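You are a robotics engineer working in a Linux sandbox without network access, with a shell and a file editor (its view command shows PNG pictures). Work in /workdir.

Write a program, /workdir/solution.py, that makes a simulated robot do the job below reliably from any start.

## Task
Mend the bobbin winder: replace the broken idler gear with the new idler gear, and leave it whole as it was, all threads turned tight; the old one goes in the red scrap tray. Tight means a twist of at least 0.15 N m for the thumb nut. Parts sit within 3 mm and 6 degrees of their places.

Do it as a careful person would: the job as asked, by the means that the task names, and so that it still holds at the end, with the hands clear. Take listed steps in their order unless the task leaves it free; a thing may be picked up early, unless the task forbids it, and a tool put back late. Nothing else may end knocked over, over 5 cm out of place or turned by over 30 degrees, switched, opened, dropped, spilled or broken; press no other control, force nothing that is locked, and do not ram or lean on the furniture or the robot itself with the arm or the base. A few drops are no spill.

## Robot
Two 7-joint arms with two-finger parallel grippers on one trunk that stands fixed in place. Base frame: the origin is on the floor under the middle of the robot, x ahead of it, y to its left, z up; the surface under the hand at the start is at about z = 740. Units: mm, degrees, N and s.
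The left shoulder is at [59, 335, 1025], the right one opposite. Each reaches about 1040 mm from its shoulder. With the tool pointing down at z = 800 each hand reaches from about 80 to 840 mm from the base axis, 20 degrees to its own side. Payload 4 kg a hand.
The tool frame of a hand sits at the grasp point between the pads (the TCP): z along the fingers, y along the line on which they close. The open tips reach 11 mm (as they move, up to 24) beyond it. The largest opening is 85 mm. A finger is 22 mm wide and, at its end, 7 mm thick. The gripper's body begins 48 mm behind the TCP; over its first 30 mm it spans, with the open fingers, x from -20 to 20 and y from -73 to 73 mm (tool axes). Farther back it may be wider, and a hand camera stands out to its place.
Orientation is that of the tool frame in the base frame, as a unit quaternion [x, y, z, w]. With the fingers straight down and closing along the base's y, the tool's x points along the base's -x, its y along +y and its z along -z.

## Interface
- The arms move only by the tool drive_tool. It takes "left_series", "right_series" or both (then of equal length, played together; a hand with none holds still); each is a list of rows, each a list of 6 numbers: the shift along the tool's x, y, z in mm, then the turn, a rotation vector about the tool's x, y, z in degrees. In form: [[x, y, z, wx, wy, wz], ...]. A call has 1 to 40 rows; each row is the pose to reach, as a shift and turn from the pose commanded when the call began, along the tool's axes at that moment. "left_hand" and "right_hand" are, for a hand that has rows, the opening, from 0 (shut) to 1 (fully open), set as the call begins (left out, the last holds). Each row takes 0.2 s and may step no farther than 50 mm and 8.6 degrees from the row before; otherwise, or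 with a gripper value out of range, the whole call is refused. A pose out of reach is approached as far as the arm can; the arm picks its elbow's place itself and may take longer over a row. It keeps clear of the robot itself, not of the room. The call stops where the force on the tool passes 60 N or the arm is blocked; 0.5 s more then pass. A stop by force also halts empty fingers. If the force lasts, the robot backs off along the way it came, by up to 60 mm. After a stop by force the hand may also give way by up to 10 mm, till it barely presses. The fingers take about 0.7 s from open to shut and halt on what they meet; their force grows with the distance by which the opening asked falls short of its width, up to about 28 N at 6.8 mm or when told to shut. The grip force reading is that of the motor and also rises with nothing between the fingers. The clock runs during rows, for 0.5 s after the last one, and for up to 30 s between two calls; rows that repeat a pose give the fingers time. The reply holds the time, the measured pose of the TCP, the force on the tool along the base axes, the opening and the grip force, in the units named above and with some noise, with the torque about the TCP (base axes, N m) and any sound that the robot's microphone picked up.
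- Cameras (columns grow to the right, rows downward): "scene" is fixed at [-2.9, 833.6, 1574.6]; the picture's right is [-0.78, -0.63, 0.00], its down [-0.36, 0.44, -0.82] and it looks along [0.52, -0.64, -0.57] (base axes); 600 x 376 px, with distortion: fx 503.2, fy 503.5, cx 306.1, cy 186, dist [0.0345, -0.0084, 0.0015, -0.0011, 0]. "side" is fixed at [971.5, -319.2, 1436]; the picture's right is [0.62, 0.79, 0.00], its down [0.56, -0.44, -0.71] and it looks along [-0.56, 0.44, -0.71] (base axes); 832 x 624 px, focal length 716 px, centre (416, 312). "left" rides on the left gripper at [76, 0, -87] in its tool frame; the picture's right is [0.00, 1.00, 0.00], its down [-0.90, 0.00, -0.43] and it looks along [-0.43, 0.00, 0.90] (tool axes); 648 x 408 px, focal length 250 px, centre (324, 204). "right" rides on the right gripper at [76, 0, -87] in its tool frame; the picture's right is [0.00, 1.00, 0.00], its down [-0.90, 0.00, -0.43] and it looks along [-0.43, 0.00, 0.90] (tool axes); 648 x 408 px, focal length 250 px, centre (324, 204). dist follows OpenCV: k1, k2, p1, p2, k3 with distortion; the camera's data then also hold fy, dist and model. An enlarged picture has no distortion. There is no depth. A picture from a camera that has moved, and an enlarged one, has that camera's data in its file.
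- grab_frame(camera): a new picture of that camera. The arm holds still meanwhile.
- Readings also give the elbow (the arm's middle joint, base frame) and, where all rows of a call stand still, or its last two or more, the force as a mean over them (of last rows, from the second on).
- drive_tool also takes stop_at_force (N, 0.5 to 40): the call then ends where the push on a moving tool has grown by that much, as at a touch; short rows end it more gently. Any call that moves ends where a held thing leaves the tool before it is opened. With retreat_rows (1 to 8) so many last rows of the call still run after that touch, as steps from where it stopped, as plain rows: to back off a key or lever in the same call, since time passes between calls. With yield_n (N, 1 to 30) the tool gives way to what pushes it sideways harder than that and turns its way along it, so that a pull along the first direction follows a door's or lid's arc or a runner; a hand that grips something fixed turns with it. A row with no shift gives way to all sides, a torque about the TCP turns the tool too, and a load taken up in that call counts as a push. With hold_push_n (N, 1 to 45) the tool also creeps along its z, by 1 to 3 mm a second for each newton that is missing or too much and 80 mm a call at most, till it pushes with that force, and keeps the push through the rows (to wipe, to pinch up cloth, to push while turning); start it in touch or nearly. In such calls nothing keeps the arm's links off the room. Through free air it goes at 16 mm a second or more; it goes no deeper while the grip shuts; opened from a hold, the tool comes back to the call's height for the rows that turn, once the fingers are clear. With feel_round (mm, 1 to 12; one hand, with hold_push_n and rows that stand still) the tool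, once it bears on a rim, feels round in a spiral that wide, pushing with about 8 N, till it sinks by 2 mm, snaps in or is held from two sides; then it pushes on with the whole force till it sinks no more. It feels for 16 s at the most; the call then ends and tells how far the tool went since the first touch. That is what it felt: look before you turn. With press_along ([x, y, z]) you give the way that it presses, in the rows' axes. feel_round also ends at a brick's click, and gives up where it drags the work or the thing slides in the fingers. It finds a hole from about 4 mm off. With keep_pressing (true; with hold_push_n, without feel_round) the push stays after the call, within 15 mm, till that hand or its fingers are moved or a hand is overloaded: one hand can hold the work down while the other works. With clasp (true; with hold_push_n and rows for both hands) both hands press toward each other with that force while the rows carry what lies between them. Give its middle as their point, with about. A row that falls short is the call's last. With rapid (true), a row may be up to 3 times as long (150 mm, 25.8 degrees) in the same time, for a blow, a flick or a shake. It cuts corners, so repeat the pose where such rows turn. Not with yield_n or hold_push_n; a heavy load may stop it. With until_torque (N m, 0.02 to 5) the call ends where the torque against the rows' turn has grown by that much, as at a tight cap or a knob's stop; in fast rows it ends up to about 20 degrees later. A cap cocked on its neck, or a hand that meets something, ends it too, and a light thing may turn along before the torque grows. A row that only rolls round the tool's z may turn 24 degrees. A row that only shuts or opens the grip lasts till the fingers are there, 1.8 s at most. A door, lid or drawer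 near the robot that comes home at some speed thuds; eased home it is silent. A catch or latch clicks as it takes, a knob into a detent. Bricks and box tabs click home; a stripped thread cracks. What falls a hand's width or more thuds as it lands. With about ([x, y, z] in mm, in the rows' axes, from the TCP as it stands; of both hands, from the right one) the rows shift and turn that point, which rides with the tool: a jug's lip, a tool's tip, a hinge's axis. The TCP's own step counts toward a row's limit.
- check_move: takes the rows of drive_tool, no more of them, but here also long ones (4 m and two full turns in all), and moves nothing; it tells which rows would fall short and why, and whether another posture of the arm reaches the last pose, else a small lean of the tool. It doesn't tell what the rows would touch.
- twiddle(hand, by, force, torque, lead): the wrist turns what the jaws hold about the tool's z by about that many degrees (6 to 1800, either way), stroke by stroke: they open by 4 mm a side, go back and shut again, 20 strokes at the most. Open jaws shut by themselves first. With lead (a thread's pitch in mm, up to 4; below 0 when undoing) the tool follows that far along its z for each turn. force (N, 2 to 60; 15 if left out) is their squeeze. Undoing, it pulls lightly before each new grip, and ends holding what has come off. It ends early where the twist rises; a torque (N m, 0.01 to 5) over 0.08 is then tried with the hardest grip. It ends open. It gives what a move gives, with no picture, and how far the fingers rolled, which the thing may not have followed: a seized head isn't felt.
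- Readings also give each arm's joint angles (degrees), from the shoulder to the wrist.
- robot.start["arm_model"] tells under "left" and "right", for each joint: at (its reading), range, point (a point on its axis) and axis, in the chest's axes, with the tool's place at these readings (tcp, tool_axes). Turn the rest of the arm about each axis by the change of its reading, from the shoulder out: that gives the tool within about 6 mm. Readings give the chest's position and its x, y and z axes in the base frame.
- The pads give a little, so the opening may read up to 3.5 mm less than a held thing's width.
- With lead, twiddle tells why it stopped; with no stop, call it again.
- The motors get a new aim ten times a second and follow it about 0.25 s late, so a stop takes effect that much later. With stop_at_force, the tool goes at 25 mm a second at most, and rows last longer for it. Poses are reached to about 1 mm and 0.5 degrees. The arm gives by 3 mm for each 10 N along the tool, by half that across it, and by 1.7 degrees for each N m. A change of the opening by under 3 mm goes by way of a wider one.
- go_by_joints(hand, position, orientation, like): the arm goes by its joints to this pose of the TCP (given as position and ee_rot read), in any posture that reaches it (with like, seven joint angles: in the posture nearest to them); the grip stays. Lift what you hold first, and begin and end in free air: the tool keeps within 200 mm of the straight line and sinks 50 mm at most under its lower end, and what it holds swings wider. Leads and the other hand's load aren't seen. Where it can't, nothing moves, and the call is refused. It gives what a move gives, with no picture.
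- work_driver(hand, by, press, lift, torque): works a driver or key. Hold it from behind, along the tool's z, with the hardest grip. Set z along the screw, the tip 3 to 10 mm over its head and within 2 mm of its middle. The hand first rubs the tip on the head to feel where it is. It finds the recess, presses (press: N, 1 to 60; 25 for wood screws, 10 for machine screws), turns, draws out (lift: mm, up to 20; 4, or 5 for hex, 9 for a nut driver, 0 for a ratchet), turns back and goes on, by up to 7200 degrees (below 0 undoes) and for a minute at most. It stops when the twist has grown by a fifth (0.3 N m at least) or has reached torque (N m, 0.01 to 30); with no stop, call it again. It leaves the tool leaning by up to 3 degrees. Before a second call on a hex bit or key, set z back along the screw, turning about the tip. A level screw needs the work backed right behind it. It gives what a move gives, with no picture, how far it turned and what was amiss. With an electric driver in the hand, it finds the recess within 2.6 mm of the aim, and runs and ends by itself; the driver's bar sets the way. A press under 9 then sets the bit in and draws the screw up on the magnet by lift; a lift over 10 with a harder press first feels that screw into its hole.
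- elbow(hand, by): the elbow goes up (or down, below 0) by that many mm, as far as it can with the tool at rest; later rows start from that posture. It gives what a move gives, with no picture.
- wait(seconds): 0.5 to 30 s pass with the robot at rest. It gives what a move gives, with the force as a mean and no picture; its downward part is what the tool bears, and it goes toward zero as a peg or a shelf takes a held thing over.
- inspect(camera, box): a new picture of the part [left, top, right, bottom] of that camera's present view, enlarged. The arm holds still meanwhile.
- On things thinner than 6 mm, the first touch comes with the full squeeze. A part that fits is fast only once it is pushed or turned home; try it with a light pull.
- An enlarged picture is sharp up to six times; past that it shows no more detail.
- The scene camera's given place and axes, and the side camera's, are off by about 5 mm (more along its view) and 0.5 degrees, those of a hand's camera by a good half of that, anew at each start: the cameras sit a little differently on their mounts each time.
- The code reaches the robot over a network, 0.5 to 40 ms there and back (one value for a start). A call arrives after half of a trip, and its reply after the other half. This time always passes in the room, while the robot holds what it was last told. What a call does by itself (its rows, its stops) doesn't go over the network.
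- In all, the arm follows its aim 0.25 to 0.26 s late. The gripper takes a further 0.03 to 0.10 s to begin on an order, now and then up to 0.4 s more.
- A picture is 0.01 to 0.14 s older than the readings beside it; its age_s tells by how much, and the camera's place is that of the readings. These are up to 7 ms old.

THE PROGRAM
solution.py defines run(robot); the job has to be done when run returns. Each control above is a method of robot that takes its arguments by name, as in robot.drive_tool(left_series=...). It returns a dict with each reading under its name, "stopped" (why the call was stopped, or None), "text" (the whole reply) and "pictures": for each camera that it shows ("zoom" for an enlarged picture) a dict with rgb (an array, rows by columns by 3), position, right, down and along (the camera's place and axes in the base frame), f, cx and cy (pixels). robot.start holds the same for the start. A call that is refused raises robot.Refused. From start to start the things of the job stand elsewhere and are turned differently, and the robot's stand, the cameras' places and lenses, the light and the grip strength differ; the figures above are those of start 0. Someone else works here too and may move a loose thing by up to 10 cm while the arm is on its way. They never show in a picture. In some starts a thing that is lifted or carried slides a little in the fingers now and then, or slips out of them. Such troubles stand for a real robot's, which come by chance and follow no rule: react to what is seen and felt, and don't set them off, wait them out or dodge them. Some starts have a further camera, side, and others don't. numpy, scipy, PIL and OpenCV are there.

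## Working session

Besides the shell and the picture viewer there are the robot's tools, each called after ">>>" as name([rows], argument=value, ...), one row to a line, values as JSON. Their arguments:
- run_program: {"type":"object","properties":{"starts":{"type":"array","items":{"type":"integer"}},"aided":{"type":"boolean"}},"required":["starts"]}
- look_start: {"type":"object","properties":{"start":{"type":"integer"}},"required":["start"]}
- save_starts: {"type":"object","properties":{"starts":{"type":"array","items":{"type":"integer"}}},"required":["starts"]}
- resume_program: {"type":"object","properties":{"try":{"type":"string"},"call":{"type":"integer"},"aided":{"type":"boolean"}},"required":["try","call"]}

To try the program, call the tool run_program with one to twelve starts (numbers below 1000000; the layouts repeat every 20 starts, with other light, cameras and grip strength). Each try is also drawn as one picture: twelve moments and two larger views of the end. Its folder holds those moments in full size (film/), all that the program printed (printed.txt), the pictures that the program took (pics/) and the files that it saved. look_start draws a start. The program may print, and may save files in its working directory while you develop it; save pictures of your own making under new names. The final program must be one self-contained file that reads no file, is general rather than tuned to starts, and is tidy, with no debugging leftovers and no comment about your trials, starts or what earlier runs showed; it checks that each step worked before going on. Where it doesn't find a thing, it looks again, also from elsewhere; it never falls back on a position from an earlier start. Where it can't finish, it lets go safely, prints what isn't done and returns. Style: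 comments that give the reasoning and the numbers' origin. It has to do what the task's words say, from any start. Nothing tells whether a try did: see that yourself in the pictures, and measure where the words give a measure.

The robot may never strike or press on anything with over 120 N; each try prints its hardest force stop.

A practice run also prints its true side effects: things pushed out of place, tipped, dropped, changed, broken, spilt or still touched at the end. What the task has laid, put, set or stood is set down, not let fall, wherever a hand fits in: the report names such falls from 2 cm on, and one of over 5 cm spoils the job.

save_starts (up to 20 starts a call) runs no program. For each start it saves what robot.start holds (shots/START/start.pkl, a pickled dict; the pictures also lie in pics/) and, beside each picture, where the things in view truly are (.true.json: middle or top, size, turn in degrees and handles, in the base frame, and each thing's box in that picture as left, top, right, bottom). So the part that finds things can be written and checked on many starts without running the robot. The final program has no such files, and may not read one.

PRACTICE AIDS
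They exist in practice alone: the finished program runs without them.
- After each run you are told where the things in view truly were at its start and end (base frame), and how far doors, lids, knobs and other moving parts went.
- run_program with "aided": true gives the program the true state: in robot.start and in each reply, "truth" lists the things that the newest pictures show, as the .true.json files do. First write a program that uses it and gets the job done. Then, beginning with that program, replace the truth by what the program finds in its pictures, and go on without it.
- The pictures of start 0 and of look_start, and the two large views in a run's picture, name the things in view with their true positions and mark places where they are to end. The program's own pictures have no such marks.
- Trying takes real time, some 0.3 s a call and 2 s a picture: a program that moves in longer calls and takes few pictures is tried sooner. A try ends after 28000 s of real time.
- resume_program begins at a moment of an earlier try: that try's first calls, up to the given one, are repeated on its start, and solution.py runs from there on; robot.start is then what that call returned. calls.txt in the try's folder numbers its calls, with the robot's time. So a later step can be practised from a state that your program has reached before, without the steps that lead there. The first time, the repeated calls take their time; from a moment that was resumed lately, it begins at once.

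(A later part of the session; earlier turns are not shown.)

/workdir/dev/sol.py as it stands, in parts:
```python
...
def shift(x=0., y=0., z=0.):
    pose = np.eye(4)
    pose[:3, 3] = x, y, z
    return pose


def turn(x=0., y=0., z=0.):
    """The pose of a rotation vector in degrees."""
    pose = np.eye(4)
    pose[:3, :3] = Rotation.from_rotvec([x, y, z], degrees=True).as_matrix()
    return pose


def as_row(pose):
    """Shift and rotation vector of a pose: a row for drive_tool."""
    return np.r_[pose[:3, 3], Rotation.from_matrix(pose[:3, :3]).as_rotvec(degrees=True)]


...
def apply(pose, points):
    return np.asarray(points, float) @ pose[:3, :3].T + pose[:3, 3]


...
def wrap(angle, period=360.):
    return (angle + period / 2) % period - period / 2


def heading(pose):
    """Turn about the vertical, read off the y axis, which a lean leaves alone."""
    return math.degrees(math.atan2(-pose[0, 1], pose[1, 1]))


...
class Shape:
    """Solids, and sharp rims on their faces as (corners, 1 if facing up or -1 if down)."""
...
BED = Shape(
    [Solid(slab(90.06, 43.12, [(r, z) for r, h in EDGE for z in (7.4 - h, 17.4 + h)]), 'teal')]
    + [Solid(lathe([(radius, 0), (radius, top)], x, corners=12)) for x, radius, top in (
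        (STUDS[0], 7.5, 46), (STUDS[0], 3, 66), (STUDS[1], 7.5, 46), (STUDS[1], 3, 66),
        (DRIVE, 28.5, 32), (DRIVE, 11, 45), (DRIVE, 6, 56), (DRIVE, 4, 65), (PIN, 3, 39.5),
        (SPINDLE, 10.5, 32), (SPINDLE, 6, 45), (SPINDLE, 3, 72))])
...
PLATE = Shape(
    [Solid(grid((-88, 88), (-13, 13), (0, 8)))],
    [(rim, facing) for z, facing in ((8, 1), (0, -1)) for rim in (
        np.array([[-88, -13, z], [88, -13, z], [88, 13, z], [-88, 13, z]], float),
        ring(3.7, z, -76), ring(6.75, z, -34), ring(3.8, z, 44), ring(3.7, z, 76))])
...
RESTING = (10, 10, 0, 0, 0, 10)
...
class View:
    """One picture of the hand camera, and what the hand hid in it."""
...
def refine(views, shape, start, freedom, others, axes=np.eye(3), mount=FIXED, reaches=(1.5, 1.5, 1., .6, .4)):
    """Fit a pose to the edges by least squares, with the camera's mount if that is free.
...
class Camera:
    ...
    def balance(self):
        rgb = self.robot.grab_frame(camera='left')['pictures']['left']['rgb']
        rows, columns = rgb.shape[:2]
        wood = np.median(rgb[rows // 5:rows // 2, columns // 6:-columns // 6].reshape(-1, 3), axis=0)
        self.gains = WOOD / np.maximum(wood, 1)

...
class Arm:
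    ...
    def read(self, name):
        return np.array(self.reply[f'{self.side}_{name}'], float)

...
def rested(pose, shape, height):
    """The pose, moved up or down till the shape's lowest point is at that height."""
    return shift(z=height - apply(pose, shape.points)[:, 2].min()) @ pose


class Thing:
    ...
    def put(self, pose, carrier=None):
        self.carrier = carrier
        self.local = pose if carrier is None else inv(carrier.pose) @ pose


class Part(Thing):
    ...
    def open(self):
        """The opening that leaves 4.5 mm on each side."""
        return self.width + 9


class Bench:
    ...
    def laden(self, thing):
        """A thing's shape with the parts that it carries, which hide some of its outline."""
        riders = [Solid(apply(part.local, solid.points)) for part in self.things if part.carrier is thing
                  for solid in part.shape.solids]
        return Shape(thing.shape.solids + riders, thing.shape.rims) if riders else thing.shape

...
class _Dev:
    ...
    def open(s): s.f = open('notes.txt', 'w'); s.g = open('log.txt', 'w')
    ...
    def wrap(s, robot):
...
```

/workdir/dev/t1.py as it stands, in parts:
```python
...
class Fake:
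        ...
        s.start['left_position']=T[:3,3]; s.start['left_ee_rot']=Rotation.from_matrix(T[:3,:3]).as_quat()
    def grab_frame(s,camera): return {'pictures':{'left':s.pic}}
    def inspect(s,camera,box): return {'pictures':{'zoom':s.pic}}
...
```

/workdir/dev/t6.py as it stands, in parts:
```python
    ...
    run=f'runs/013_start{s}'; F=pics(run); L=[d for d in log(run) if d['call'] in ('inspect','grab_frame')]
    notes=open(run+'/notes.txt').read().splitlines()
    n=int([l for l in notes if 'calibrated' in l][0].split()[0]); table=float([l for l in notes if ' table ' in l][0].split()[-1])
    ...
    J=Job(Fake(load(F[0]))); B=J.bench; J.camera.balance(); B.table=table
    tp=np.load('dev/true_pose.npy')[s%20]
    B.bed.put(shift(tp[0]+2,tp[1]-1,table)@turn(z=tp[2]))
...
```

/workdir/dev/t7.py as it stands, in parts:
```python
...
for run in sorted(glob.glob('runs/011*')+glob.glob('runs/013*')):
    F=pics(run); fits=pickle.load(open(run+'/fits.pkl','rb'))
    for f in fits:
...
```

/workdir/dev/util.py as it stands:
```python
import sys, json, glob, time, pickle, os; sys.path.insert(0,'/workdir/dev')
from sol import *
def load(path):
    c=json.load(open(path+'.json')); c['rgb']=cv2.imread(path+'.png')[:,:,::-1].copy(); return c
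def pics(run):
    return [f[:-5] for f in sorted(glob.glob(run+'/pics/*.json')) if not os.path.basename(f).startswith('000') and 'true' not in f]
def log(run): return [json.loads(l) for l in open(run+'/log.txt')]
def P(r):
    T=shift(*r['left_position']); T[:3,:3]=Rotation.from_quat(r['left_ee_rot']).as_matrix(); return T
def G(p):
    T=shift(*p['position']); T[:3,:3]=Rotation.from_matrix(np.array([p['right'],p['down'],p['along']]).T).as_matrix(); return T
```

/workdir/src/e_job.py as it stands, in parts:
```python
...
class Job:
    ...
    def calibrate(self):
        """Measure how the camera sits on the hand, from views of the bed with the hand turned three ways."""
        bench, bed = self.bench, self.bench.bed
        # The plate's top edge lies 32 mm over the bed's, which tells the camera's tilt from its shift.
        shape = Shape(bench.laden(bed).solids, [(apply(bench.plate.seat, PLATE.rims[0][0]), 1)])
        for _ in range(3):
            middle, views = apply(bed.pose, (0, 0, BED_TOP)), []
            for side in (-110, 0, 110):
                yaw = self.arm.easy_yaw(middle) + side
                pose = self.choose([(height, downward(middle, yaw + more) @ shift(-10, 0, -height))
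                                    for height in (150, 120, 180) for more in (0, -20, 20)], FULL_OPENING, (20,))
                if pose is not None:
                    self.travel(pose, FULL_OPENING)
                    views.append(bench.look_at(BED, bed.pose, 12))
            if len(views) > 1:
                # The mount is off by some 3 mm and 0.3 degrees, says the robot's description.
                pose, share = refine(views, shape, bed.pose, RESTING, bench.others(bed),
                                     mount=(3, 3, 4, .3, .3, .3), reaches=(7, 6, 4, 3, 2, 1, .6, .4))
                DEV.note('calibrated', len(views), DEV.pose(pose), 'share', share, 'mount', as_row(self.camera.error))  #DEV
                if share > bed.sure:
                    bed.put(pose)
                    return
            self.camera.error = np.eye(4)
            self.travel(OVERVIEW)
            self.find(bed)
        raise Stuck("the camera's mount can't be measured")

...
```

View /workdir/v/m.jpg

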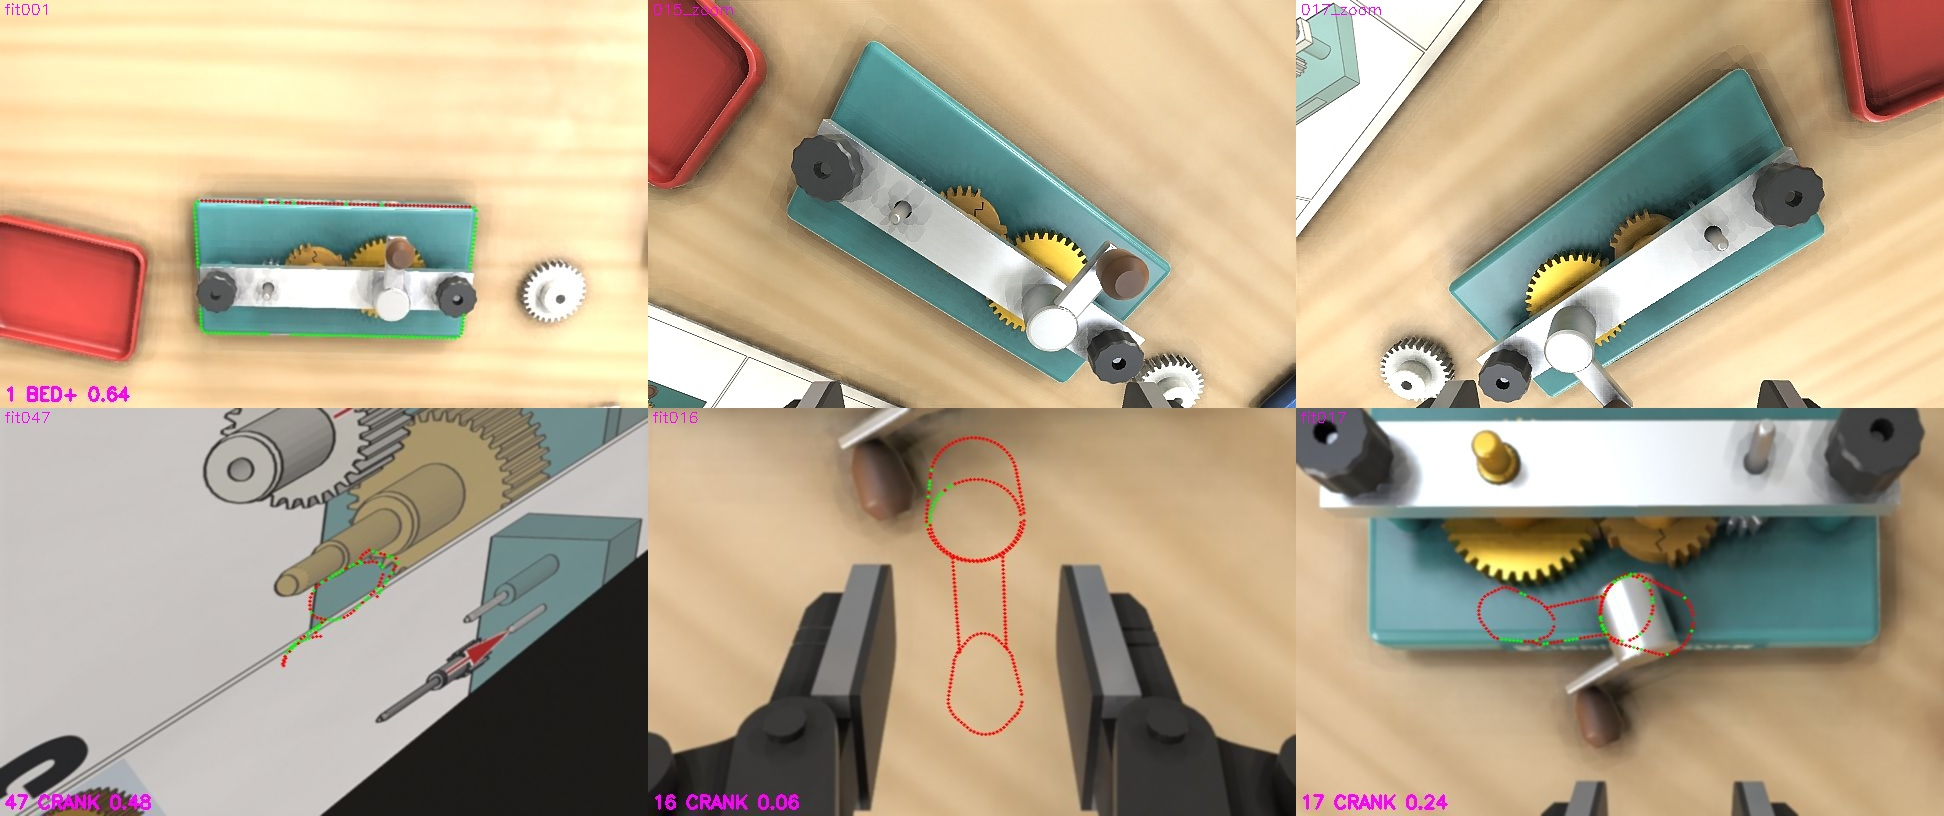

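```bash
cd /workdir && cat > dev/t5.py <<'E'
import sys; sys.path.insert(0,'/workdir/dev')
from util import *
from t1 import Fake
for run in sorted(glob.glob('runs/014*')):
    s=int(run.split('start')[1]); F=pics(run); L=[d for d in log(run) if d['call'] in ('inspect','grab_frame')]
    notes=open(run+'/notes.txt').read().splitlines()
    n=int([l for l in notes if 'calibrated' in l][0].split()[0]); table=float([l for l in notes if ' table ' in l][0].split()[-1])
    ks=[k for k,d in enumerate(L) if d['n']<=n][-3:]
    fits=pickle.load(open(run+'/fits.pkl','rb')); tp=np.load('dev/true_pose.npy')[s%20]
    out=[]
    for off in ((0,0),(6,-5),(-7,6)):
        J=Job(Fake(load(F[0]))); B=J.bench; J.camera.balance(); B.table=table
        p0=fits[0]['best'][0]
        if abs(wrap(heading(p0)-tp[2]))>90: p0=p0@turn(z=180)
        B.bed.put(shift(*off)@rested(p0,BED,table))
        views=[View(load(F[k]),J.camera,85) for k in ks]
        la=B.laden(B.bed); sh_=Shape(la.solids,[(apply(B.plate.seat,r),f) for r,f in PLATE.rims[:1]])
        pose,sh=refine(views,la,B.bed.pose,RESTING,[],mount=(4,4,4,0,0,0),reaches=(16,12,8,5,3,2))
        pose,sh=refine(views,sh_,pose,RESTING,[],mount=(3,3,3,.3,.3,.3),reaches=(2,1.5,1,.6,.4))
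        out.append((round(sh,2),(pose[:2,3]-tp[:2]).round(1).tolist()))
    print(s,out,as_row(J.camera.error).round(2))
E
python3 dev/t5.py
```

```text
101 [(np.float64(0.91), [-0.2, -0.5]), (np.float64(0.91), [-0.2, -0.4]), (np.float64(0.91), [-0.2, -0.4])] [ 1.33 -2.51 -0.82  0.03 -0.16 -0.04]
102 [(np.float64(0.78), [-0.6, 0.4]), (np.float64(0.78), [-0.6, 0.4]), (np.float64(0.78), [-0.6, 0.4])] [ 0.88  0.8  -1.39  0.17  0.01  0.06]
105 [(np.float64(0.85), [0.5, -0.3]), (np.float64(0.85), [0.5, -0.3]), (np.float64(0.85), [0.5, -0.3])] [ 1.23 -0.14  2.96  0.42  0.2   0.09]
106 [(np.float64(0.76), [0.3, 0.1]), (np.float64(0.76), [0.3, 0.1]), (np.float64(0.75), [0.3, 0.1])] [ 0.2   1.82  3.2   0.01 -0.05 -0.04]
107 [(np.float64(0.75), [-0.0, -0.2]), (np.float64(0.75), [-0.0, -0.2]), (np.float64(0.75), [-0.0, -0.2])] [ 0.91  1.46 -3.26  0.43 -0.26 -0.13]
108 [(np.float64(0.74), [0.2, 0.1]), (np.float64(0.74), [0.2, 0.1]), (np.float64(0.74), [0.2, 0.1])] [1.24 0.73 5.01 0.13 0.32 0.1 ]
109 [(np.float64(0.86), [-0.1, -0.5]), (np.float64(0.86), [-0.1, -0.5]), (np.float64(0.86), [-0.1, -0.5])] [-0.28  1.29  3.84 -0.05  0.32  0.12]
110 [(np.float64(0.76), [0.4, 0.4]), (np.float64(0.76), [0.4, 0.4]), (np.float64(0.76), [0.4, 0.4])] [-1.09 -2.44 -3.15  0.37 -0.23 -0.12]
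112 [(np.float64(0.9), [-0.3, -0.2]), (np.float64(0.9), [-0.3, -0.2]), (np.float64(0.9), [-0.3, -0.2])] [-0.61 -1.32  7.49  0.2  -0.07 -0.  ]
113 [(np.float64(0.84), [-0.2, 0.4]), (np.float64(0.83), [-0.2, 0.4]), (np.float64(0.83), [-0.2, 0.4])] [-0.7   0.71 -3.98  0.04 -0.12 -0.04]
114 [(np.float64(0.81), [0.4, 0.2]), (np.float64(0.81), [0.4, 0.2]), (np.float64(0.82), [0.4, 0.1])] [ 2.68 -2.14  4.82  0.09 -0.   -0.01]
117 [(np.float64(0.87), [-0.4, 0.0]), (np.float64(0.87), [-0.4, 0.0]), (np.float64(0.87), [-0.4, 0.0])] [-1.93 -0.03  0.88  0.12  0.01 -0.01]
```

```bash
cd /workdir && wc src/* && cat src/a_shapes.py src/b_vision.py
```

```text
  219  1201  8788 src/a_shapes.py
  232  1570 12453 src/b_vision.py
  115   588  5184 src/c_arm.py
  245  1627 13308 src/d_bench.py
  517  2914 26123 src/e_job.py
   51   463  3707 src/z_dev.py
 1379  8363 69563 total
"""Mend the bobbin winder: swap its broken idler gear for the new one.

The crank, both thumb nuts and the bridge plate come off and are laid aside,
the broken gear goes in the red tray, the new one on its pin, and the rest goes
back on in reverse order. The left arm does all the work and its hand camera
all the measuring: the known outline of a thing is fitted to the edges in a
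picture. Each step is checked by sight or feel before the next begins.

Units are mm, degrees, N and N m. A pose is a 4 x 4 matrix in the base frame.
"""
import math
from functools import cached_property, lru_cache

import cv2
import numpy as np
from numpy.linalg import inv, norm
from scipy.ndimage import maximum_filter1d, minimum_filter1d
from scipy.spatial import ConvexHull
from scipy.spatial.transform import Rotation


class Trouble(Exception):
    """A step went wrong in a way that another attempt may put right."""


class Stuck(Exception):
    """The job can't be finished."""


# ---------------------------------------------------------------- poses

def shift(x=0., y=0., z=0.):
    pose = np.eye(4)
    pose[:3, 3] = x, y, z
    return pose


def turn(x=0., y=0., z=0.):
    """The pose of a rotation vector in degrees."""
    pose = np.eye(4)
    pose[:3, :3] = Rotation.from_rotvec([x, y, z], degrees=True).as_matrix()
    return pose


def as_row(pose):
    """Shift and rotation vector of a pose: a row for drive_tool."""
    return np.r_[pose[:3, 3], Rotation.from_matrix(pose[:3, :3]).as_rotvec(degrees=True)]


def as_pose(row):
    return shift(*row[:3]) @ turn(*row[3:])


def apply(pose, points):
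    return np.asarray(points, float) @ pose[:3, :3].T + pose[:3, 3]


def moved_to(pose, place):
    return shift(*(np.asarray(place) - pose[:3, 3])) @ pose


def wrap(angle, period=360.):
    return (angle + period / 2) % period - period / 2


def heading(pose):
    """Turn about the vertical, read off the y axis, which a lean leaves alone."""
    return math.degrees(math.atan2(-pose[0, 1], pose[1, 1]))


def tilt(pose):
    return math.degrees(math.acos(np.clip(pose[2, 2], -1, 1)))


def apart(a, b):
    return norm(a[:3, 3] - b[:3, 3])


def downward(place, yaw, lean=0.):
    """A tool pose with the fingers down; a lean above 0 lifts the camera's side."""
    return shift(*place) @ turn(z=yaw) @ turn(y=180 + lean)


def grid(*sides):
    return np.stack(np.meshgrid(*sides, indexing='ij'), -1).reshape(-1, len(sides)).astype(float)


def span(reach, step):
    count = int(reach / step)
    return np.arange(-count, count + 1) * step


# ---------------------------------------------------------------- shapes

def ring(radius, z, x=0., y=0., corners=32):
    angle = np.arange(corners) * 2 * math.pi / corners
    return np.c_[x + radius * np.cos(angle), y + radius * np.sin(angle), np.full(corners, z)]


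def lathe(profile, x=0., y=0., corners=32):
    """Corners of a round body, from its (radius, z) pairs."""
    return np.vstack([ring(radius, z, x, y, corners) for radius, z in profile])


def slab(half_x, half_y, profile):
    """Corners of a box with round ends; the halves reach to the roundings' middles."""
    return np.vstack([lathe(profile, x, y, 12) for x, y in grid((-half_x, half_x), (-half_y, half_y))])


def teeth(z):
    """An idler's rim: 28 teeth of module 1.5, 2.9 wide at the root and 1.4 at the tip."""
    tooth = [[19.1, -1.45, z], [22.45, -.7, z], [22.45, .7, z], [19.1, 1.45, z]]
    return np.vstack([apply(turn(z=k * TOOTH), tooth) for k in range(28)])


class Solid:
    """A convex body. Its silhouette is looked for if it has a tint (see TINTS)."""

    def __init__(self, points, tint=None):
        hull = ConvexHull(points)
        self.points, self.tint = hull.points[hull.vertices], tint
        self.faces, self.normals = hull.points[hull.simplices], hull.equations[:, :3]
        self.planes = np.unique(hull.equations.round(4), axis=0)

    def showing(self, eye):
        """The corners of the silhouette. A glossy teal face loses its colour when seen at under 14 degrees."""
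        if self.tint != 'teal':
            return self.points
        rays = eye - self.faces.mean(1)
        return self.faces[(rays * self.normals).sum(1) > math.sin(math.radians(14)) * norm(rays, axis=1)].reshape(-1, 3)

    def outside(self, points):
        """How far each point lies outside each face."""
        return points @ self.planes[:, :3].T + self.planes[:, 3]

    def hides(self, eye, points, grown):
        """Which lines of sight pass through the body, grown by that many mm."""
        near, far = self.outside(points) - grown, self.outside(eye) - grown
        crossing = near / np.where(near == far, 1e-9, near - far)
        enter = np.where(near >= far, crossing, 0).max(1)
        leave = np.where(near < far, crossing, 1).min(1)
        return np.maximum(enter, 0) < np.minimum(leave, 1)


class Shape:
    """Solids, and sharp rims on their faces as (corners, 1 if facing up or -1 if down)."""

    def __init__(self, solids, rims=()):
        self.solids, self.rims = solids, rims
        self.points = np.vstack([solid.points for solid in solids])
        self.middle = (self.points.min(0) + self.points.max(0)) / 2
        self.radius = norm(self.points - self.middle, axis=1).max()

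    @cached_property
    def skin(self):
        """Points some 5 mm apart all over the surface, to check clearances with."""
        points = [self.points]
        for solid in self.solids:
            low, high = solid.points.min(0), solid.points.max(0)
            cells = grid(*(np.linspace(a, b, int((b - a) / 5) + 2) for a, b in zip(low, high)))
            depth = solid.outside(cells).max(1)
            points.append(cells[(depth < .1) & (depth > -4)])
        return np.vstack(points)


# The sizes are those of this make of winder, as measured on its parts. A part's
# origin is the middle of its underside. The bed's x runs along the row of gears
# from the drive gear to the spindle.
TOOTH = 360 / 28
STUDS, DRIVE, PIN, SPINDLE = (-77., 75.), -35., 13., 43.
BED_TOP, TRAY_FLOOR, TRAY_RIM = 22., 4., 16.
EDGE = [(4.6 * math.cos(a), 4.6 * math.sin(a)) for a in np.radians([0, 22.5, 45, 67.5, 85])]
BED = Shape(
    [Solid(slab(90.06, 43.12, [(r, z) for r, h in EDGE for z in (7.4 - h, 17.4 + h)]), 'teal')]
    + [Solid(lathe([(radius, 0), (radius, top)], x, corners=12)) for x, radius, top in (
        (STUDS[0], 7.5, 46), (STUDS[0], 3, 66), (STUDS[1], 7.5, 46), (STUDS[1], 3, 66),
        (DRIVE, 28.5, 32), (DRIVE, 11, 45), (DRIVE, 6, 56), (DRIVE, 4, 65), (PIN, 3, 39.5),
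        (SPINDLE, 10.5, 32), (SPINDLE, 6, 45), (SPINDLE, 3, 72))])
TRAY = Shape([Solid(slab(43, 33, [(10, 0), (12, 14), (11, TRAY_RIM)]), 'any')])
GEAR = Shape(
    [Solid(lathe([(19.1, 0), (19.1, 10)])), Solid(lathe([(11, 10), (11, 21.2), (10.2, 22)]), 'any')],
    [(teeth(10), 1), (ring(3.45, 21.8), 1), (teeth(0), -1), (ring(3.45, .2), -1)])
PLATE = Shape(
    [Solid(grid((-88, 88), (-13, 13), (0, 8)))],
    [(rim, facing) for z, facing in ((8, 1), (0, -1)) for rim in (
        np.array([[-88, -13, z], [88, -13, z], [88, 13, z], [-88, 13, z]], float),
        ring(3.7, z, -76), ring(6.75, z, -34), ring(3.8, z, 44), ring(3.7, z, 76))])
NUT = Shape([Solid(lathe([(10.9, 2.9), (11.9, 3.9), (11.9, 15), (10.9, 16)]), 'dark'),
             Solid(lathe([(7, 0), (7, 2.9)], corners=16))], [(ring(3.4, 16), 1)])
CRANK = Shape(
    [Solid(lathe([(10.2, 0), (11, .8), (11, 23.7), (10.2, 24.5)]), 'any'),
     Solid(grid((-5.8, 5.8), (-41.7, 0), (20, 23.5)), 'any'),
     Solid(lathe([(4.5, 23.5), (7.1, 29.5), (8.3, 42), (5, 47.2)], y=-36, corners=24), 'any')],
    [(ring(10.2, 24.5), 1)])


def fingertips(opening):
    """How far the tips reach past the TCP: they swing on links of 57 mm, 24 at the most."""
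    return 24 - 57.15 + math.sqrt(57.15 ** 2 - (opening / 2 - 6) ** 2)


@lru_cache(maxsize=None)
def hand_shape(opening):
    """The hand in tool axes: pads, fingers, links, then body, camera and wrist."""
    pad, tip = opening / 2, fingertips(opening)
    solids = []
    for side in (1, -1):
        solids += [Solid(points * [1, side, 1]) for points in (
            grid((-11, 11), (pad, pad + 7.5), (tip - 38, tip)),
            np.vstack([grid((-8, 8), (pad + 7, pad + 14), (tip - 18,)),
                       grid((-13, 13), (pad, pad + 22), (tip - 48,))]),
            np.vstack([grid((-19, 19), (pad, pad + 27), (tip - 42,)),
                       grid((-20, 20), (8, min(73, pad + 50)), (-78,))]))]
    return Shape(solids + [Solid(grid((-20, 20), (-38, 38), (-78, -55))),
                           Solid(lathe([(38, -78), (50, -130), (50, -250)], corners=12))])


# The camera's housing, left out of the hand because it hides nothing from its own lens.
HOUSING = Shape([Solid(grid((50, 105), (-25, 25), (-130, -78)))])


# ---------------------------------------------------------------- seeing

# The hand camera's nominal place on the tool, from the robot's description.
MOUNT = shift(76.2, 0, -87.5) @ turn(y=-25.5) @ turn(z=90)
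# The table's wood, the grey card for the white balance.
WOOD = np.array([215., 184., 147.])
# Weights of red, green and blue by which a solid outdoes what is round it, and the least that
# it scores by them. With the tint 'any', a step of either sign in any colour counts as an edge.
TINTS = {'teal': (np.array([-1., 1., 0.]), 6), 'dark': (np.full(3, -1 / 3), -125)}
# How far (mm and degrees, one sigma) a fit may shift and turn a thing that lies still.
RESTING = (10, 10, 0, 0, 0, 10)
# From far off its height is left a little free, since the camera's is known to 3 mm only.
FAR_OFF = (10, 10, 1, 0, 0, 10)
FIXED = (0,) * 6


class View:
    """One picture of the hand camera, and what the hand hid in it."""

    def __init__(self, picture, camera, opening):
        self.camera = camera
        self.image = cv2.GaussianBlur((picture['rgb'] * camera.gains).astype(np.float32), (0, 0), .7)
        self.size = np.array(self.image.shape[1::-1])
        axes = np.array([picture['right'], picture['down'], picture['along']]).T
        self.given = shift(*picture['position'])
        self.given[:3, :3] = Rotation.from_matrix(axes).as_matrix()
        self.tool = self.given @ inv(MOUNT)
        self.hand = hand_shape(round(opening))
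        self.opening = opening  #DEV
        # cx and cy count from the picture's corner, array indices from the first pixel's middle.
        self.f, self.centre = picture['f'], np.array([picture['cx'], picture['cy']]) - .5
        self.fields = {}

    @property
    def pose(self):
        return self.given @ self.camera.error

    def project(self, points):
        """Pixels of points, and the mm that a pixel covers at each."""
        seen = apply(inv(self.pose), points)
        scale = np.maximum(seen[..., 2], 1.) / self.f
        return self.centre + seen[..., :2] / scale[..., None], scale

    def sample(self, image, pixels):
        pixels = pixels.astype(np.float32)
        return cv2.remap(image, pixels[..., 0], pixels[..., 1], cv2.INTER_LINEAR)

    def shows(self, points, others):
        """Which points are in the picture and not behind the hand or one of the others."""
        pixels, _ = self.project(points)
        shown = ((pixels > 4) & (pixels < self.size - 5)).all(1)
        for shape, pose in [(self.hand, self.tool), *others]:
            shown[shown] = ~self.hidden(shape, pose, points[shown], .5)
        return shown

    def hidden(self, shape, pose, points, grown):
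        back = inv(pose)
        eye, points = apply(back, self.pose[:3, 3]), apply(back, points)
        rays = (points - eye) / norm(points - eye, axis=1, keepdims=True)
        near = norm(np.cross(rays, shape.middle - eye), axis=1) < shape.radius + 1
        hidden = np.zeros(len(points), bool)
        if near.any():
            hidden[near] = np.any([solid.hides(eye, points[near], grown) for solid in shape.solids], 0)
        return hidden

    def outline(self, shape, pose, others):
        """Points on the shape's visible edges, their outward normals in the picture, their tints."""
        loops, eye = [], apply(inv(pose), self.pose[:3, 3])
        for solid in shape.solids:
            if solid.tint:
                corners = apply(pose, solid.showing(eye))
                hull = cv2.convexHull(self.project(corners)[0].astype(np.float32), returnPoints=False)
                loops.append((corners[hull[:, 0]], solid.tint))
        loops += [(apply(pose, rim), 'any') for rim, facing in shape.rims if facing * (eye[2] - rim[0, 2]) > 0]
        points, normals, tints = [], [], []
        for corners, tint in loops:
            corners = np.vstack([corners, corners[:1]])
            sides = np.diff(self.project(corners)[0], axis=0)
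            run = np.r_[0, np.cumsum(norm(sides, axis=1))]
            # A sample every 4 pixels, 300 on a loop at the most.
            at = np.linspace(0, run[-1], int(np.clip(run[-1] / 4, 8, 300)) + 2)[1:-1]
            along = sides[np.searchsorted(run, at) - 1]
            points.append(np.transpose([np.interp(at, run, axis) for axis in corners.T]))
            normals.append(along[:, ::-1] * [1, -1] / norm(along, axis=1, keepdims=True))
            tints += [tint] * len(at)
        points, normals, tints = np.vstack(points), np.vstack(normals), np.array(tints)
        keep = self.shows(points, others)
        keep[keep] = ~self.hidden(shape, pose, points[keep], -.4)
        return points[keep], normals[keep], tints[keep]

    def edges(self, points, normals, tints, reach):
        """How far out along each normal the likeliest edge lies (mm; nan if there is none)."""
        pixels, scale = self.project(points)
        reach = max(reach / np.median(scale), 1.5)
        steps = span(reach + 3, .5)
        lines = pixels[:, None] + steps[:, None] * normals[:, None]
        across = normals[:, None, ::-1] * [1, -1]
        colours = sum(self.sample(self.image, lines + k * across) for k in (-1.5, 0, 1.5)) / 3
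        change, inside, steps = colours[:, 2:-6] - colours[:, 6:-2], colours[:, :-10], steps[5:-5]
        strength = norm(change, axis=2) / math.sqrt(3)
        tinted = np.ones((len(points), len(steps)), bool)
        for name, (weights, least) in TINTS.items():
            strength[tints == name] = change[tints == name] @ weights
            tinted[tints == name] = inside[tints == name] @ weights > least
        before, here, after = strength[:, :-2], strength[:, 1:-1], strength[:, 2:]
        # Under 4 levels a step is grain. A near weak edge may beat a far strong one.
        merit = np.sqrt(np.abs(here)) * np.exp(-.5 * (steps / reach) ** 2)
        merit *= (here >= before) & (here > after) & (here > 4) & tinted
        best = np.arange(len(merit)), merit.argmax(1)
        bend = np.minimum(before[best] - 2 * here[best] + after[best], -1e-6)
        offset = steps[best[1]] + .25 * (before[best] - after[best]) / bend
        return np.where(merit[best] > 0, offset * scale, np.nan)

    def directions(self, blur):
        """Cosine and sine of twice the edges' direction, fading to 0 where there is no edge."""
        if blur not in self.fields:
            smooth = cv2.GaussianBlur(self.image, (0, 0), blur)
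            down, right = np.gradient(smooth * blur, axis=(0, 1))
            xx, yy, xy = (right * right).sum(2), (down * down).sum(2), (right * down).sum(2)
            self.fields[blur] = np.dstack([xx - yy, 2 * xy]) / (xx + yy + 60)[..., None]
        return self.fields[blur]

    def colour(self, name):
        """The pixels of a colour class, by hue (degrees), saturation and brightness."""
        hue, strong, bright = cv2.split(cv2.cvtColor(self.image, cv2.COLOR_RGB2HSV))
        bright = bright / np.percentile(bright, 70)
        return {'teal': (hue > 150) & (hue < 200) & (strong > .25) & (bright > .2),
                'blue': (hue > 200) & (hue < 250) & (strong > .22) & (bright > .2),
                'red': (abs(wrap(hue)) < 14) & (strong > .48) & (bright > .2),
                'orange': (hue > 24) & (hue < 56) & (strong > .55) & (bright > .2),
                'pale': (strong < .16) & (bright > .6),
                'dark': (strong < .25) & (bright < .55)}[name]


def vote(view, shape, pose, shifts, others):
    """The shift of a pose that lays most of its outline along edges, and how well it does."""
    points, normals, _ = view.outline(shape, pose, others)
    if len(points) < 12:
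        return 0., pose
    every = len(points) // 150 + 1
    points, (across, down) = points[::every], normals[::every].T
    pixels, scale = view.project(points + shifts[:, None])
    # The blur bridges the gap between one shift and the next.
    gap = norm(shifts[1] - shifts[0]) if len(shifts) > 1 else .5
    field = view.sample(view.directions(max(1, round(.6 * gap / scale[0].mean()))), pixels)
    merit = (field[..., 0] * (across ** 2 - down ** 2) + field[..., 1] * 2 * across * down).mean(1)
    return merit.max(), shift(*shifts[merit.argmax()]) @ pose


def refine(views, shape, start, freedom, others, axes=np.eye(3), mount=FIXED, reaches=(1.5, 1.5, 1., .6, .4)):
    """Fit a pose to the edges by least squares, with the camera's mount if that is free.

    Returns the pose and the share of its outline that lies on an edge in the worst view.
    """
    camera, error = views[0].camera, views[0].camera.error
    pose, change = start, np.zeros(12)
    prior = np.diag(np.maximum(np.r_[freedom, mount], 1e-4) ** -2.)
    for reach in reaches:
        slopes, gaps, pixel, shares = [], [], [], []
        for view in views:
            points, normals, tints = view.outline(shape, pose, others)
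            if len(points) < 12:
                return start, 0.
            gap, scale = view.edges(points, normals, tints, reach), view.project(points)[1]
            shares.append(np.mean(np.abs(gap) < np.maximum(.35, .8 * scale)))
            seen = apply(inv(view.pose), points)
            pull = np.c_[normals, -(normals * seen[:, :2]).sum(1) / seen[:, 2]]
            world = pull @ view.pose[:3, :3].T
            slope = np.c_[world @ axes, np.radians(np.cross(points - pose[:3, 3], world) @ axes),
                          -pull, -np.radians(np.cross(seen, pull))]
            found = np.isfinite(gap)
            slopes.append(slope[found])
            gaps.append(gap[found])
            pixel.append(scale[found])
        slopes, gaps, pixel = np.vstack(slopes), np.concatenate(gaps), np.concatenate(pixel)
        step = np.zeros(12)
        for _ in range(4):
            # Neighbouring samples err alike, so each counts as good to 0.5 mm only.
            stray = (gaps - slopes @ step) / np.maximum(reach / 3, .4 * pixel)
            weighted = slopes.T / ((1 + stray ** 2) * np.maximum(.5, pixel) ** 2)
            step = np.linalg.solve(weighted @ slopes + prior, weighted @ gaps - prior @ change)
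        change += step
        pose = moved_to(turn(*axes @ change[3:6]) @ start, start[:3, 3] + axes @ change[:3])
        if any(mount):
            camera.error = error @ as_pose(change[6:])
    return pose, min(shares)


def locate(view, shape, guesses, shifts, freedom, others, axes=np.eye(3)):
    """The best fit of a shape near the guessed poses (the likeliest first), and its share of edges."""
    votes = sorted((vote(view, shape, guess, shifts, others) for guess in guesses), key=lambda v: -v[0])
    starts = [guesses[0]] + [pose for _, pose in votes[:3]]
    fits = [refine([view], shape, pose, freedom, others, axes) for pose in starts]
    best = max(fits, key=lambda fit: fit[1])
    DEV.fit(view, shape, guesses, shifts, freedom, others, axes, best)  #DEV
    return best


class Camera:
    """The left hand's camera, with the error of its mount and its white balance."""

    def __init__(self, robot, arm):
        self.robot, self.arm = robot, arm
        self.error, self.gains = np.eye(4), np.ones(3)
        # The wood fills most of the upper half of the first picture; the hand is in the lower.
        self.wide = View(robot.start['pictures']['left'], self, 85)

    def balance(self):
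        rgb = self.robot.grab_frame(camera='left')['pictures']['left']['rgb']
        rows, columns = rgb.shape[:2]
        wood = np.median(rgb[rows // 5:rows // 2, columns // 6:-columns // 6].reshape(-1, 3), axis=0)
        self.gains = WOOD / np.maximum(wood, 1)

    def look(self, points=None):
        """A new picture: the whole view, or enlarged round some points."""
        if points is None:
            picture = self.robot.grab_frame(camera='left')['pictures']['left']
        else:
            self.wide.given = self.arm.pose @ MOUNT
            pixels, size = self.wide.project(points)[0], self.wide.size
            low, high = np.clip(pixels.min(0), 0, size), np.clip(pixels.max(0), 0, size)
            # Enlarging more than six times shows nothing new.
            half = size / 2 * np.clip(((high - low) / size).max(), 1 / 6, 1)
            middle = np.clip((low + high) / 2, half, size - half)
            box = [int(round(side)) for side in (*(middle - half), *(middle + half))]
            picture = self.robot.inspect(camera='left', box=box)['pictures']['zoom']
        view = View(picture, self, self.arm.opening)
        DEV.shot(view)  #DEV
        self.arm.believe(view.tool)
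        return view
```

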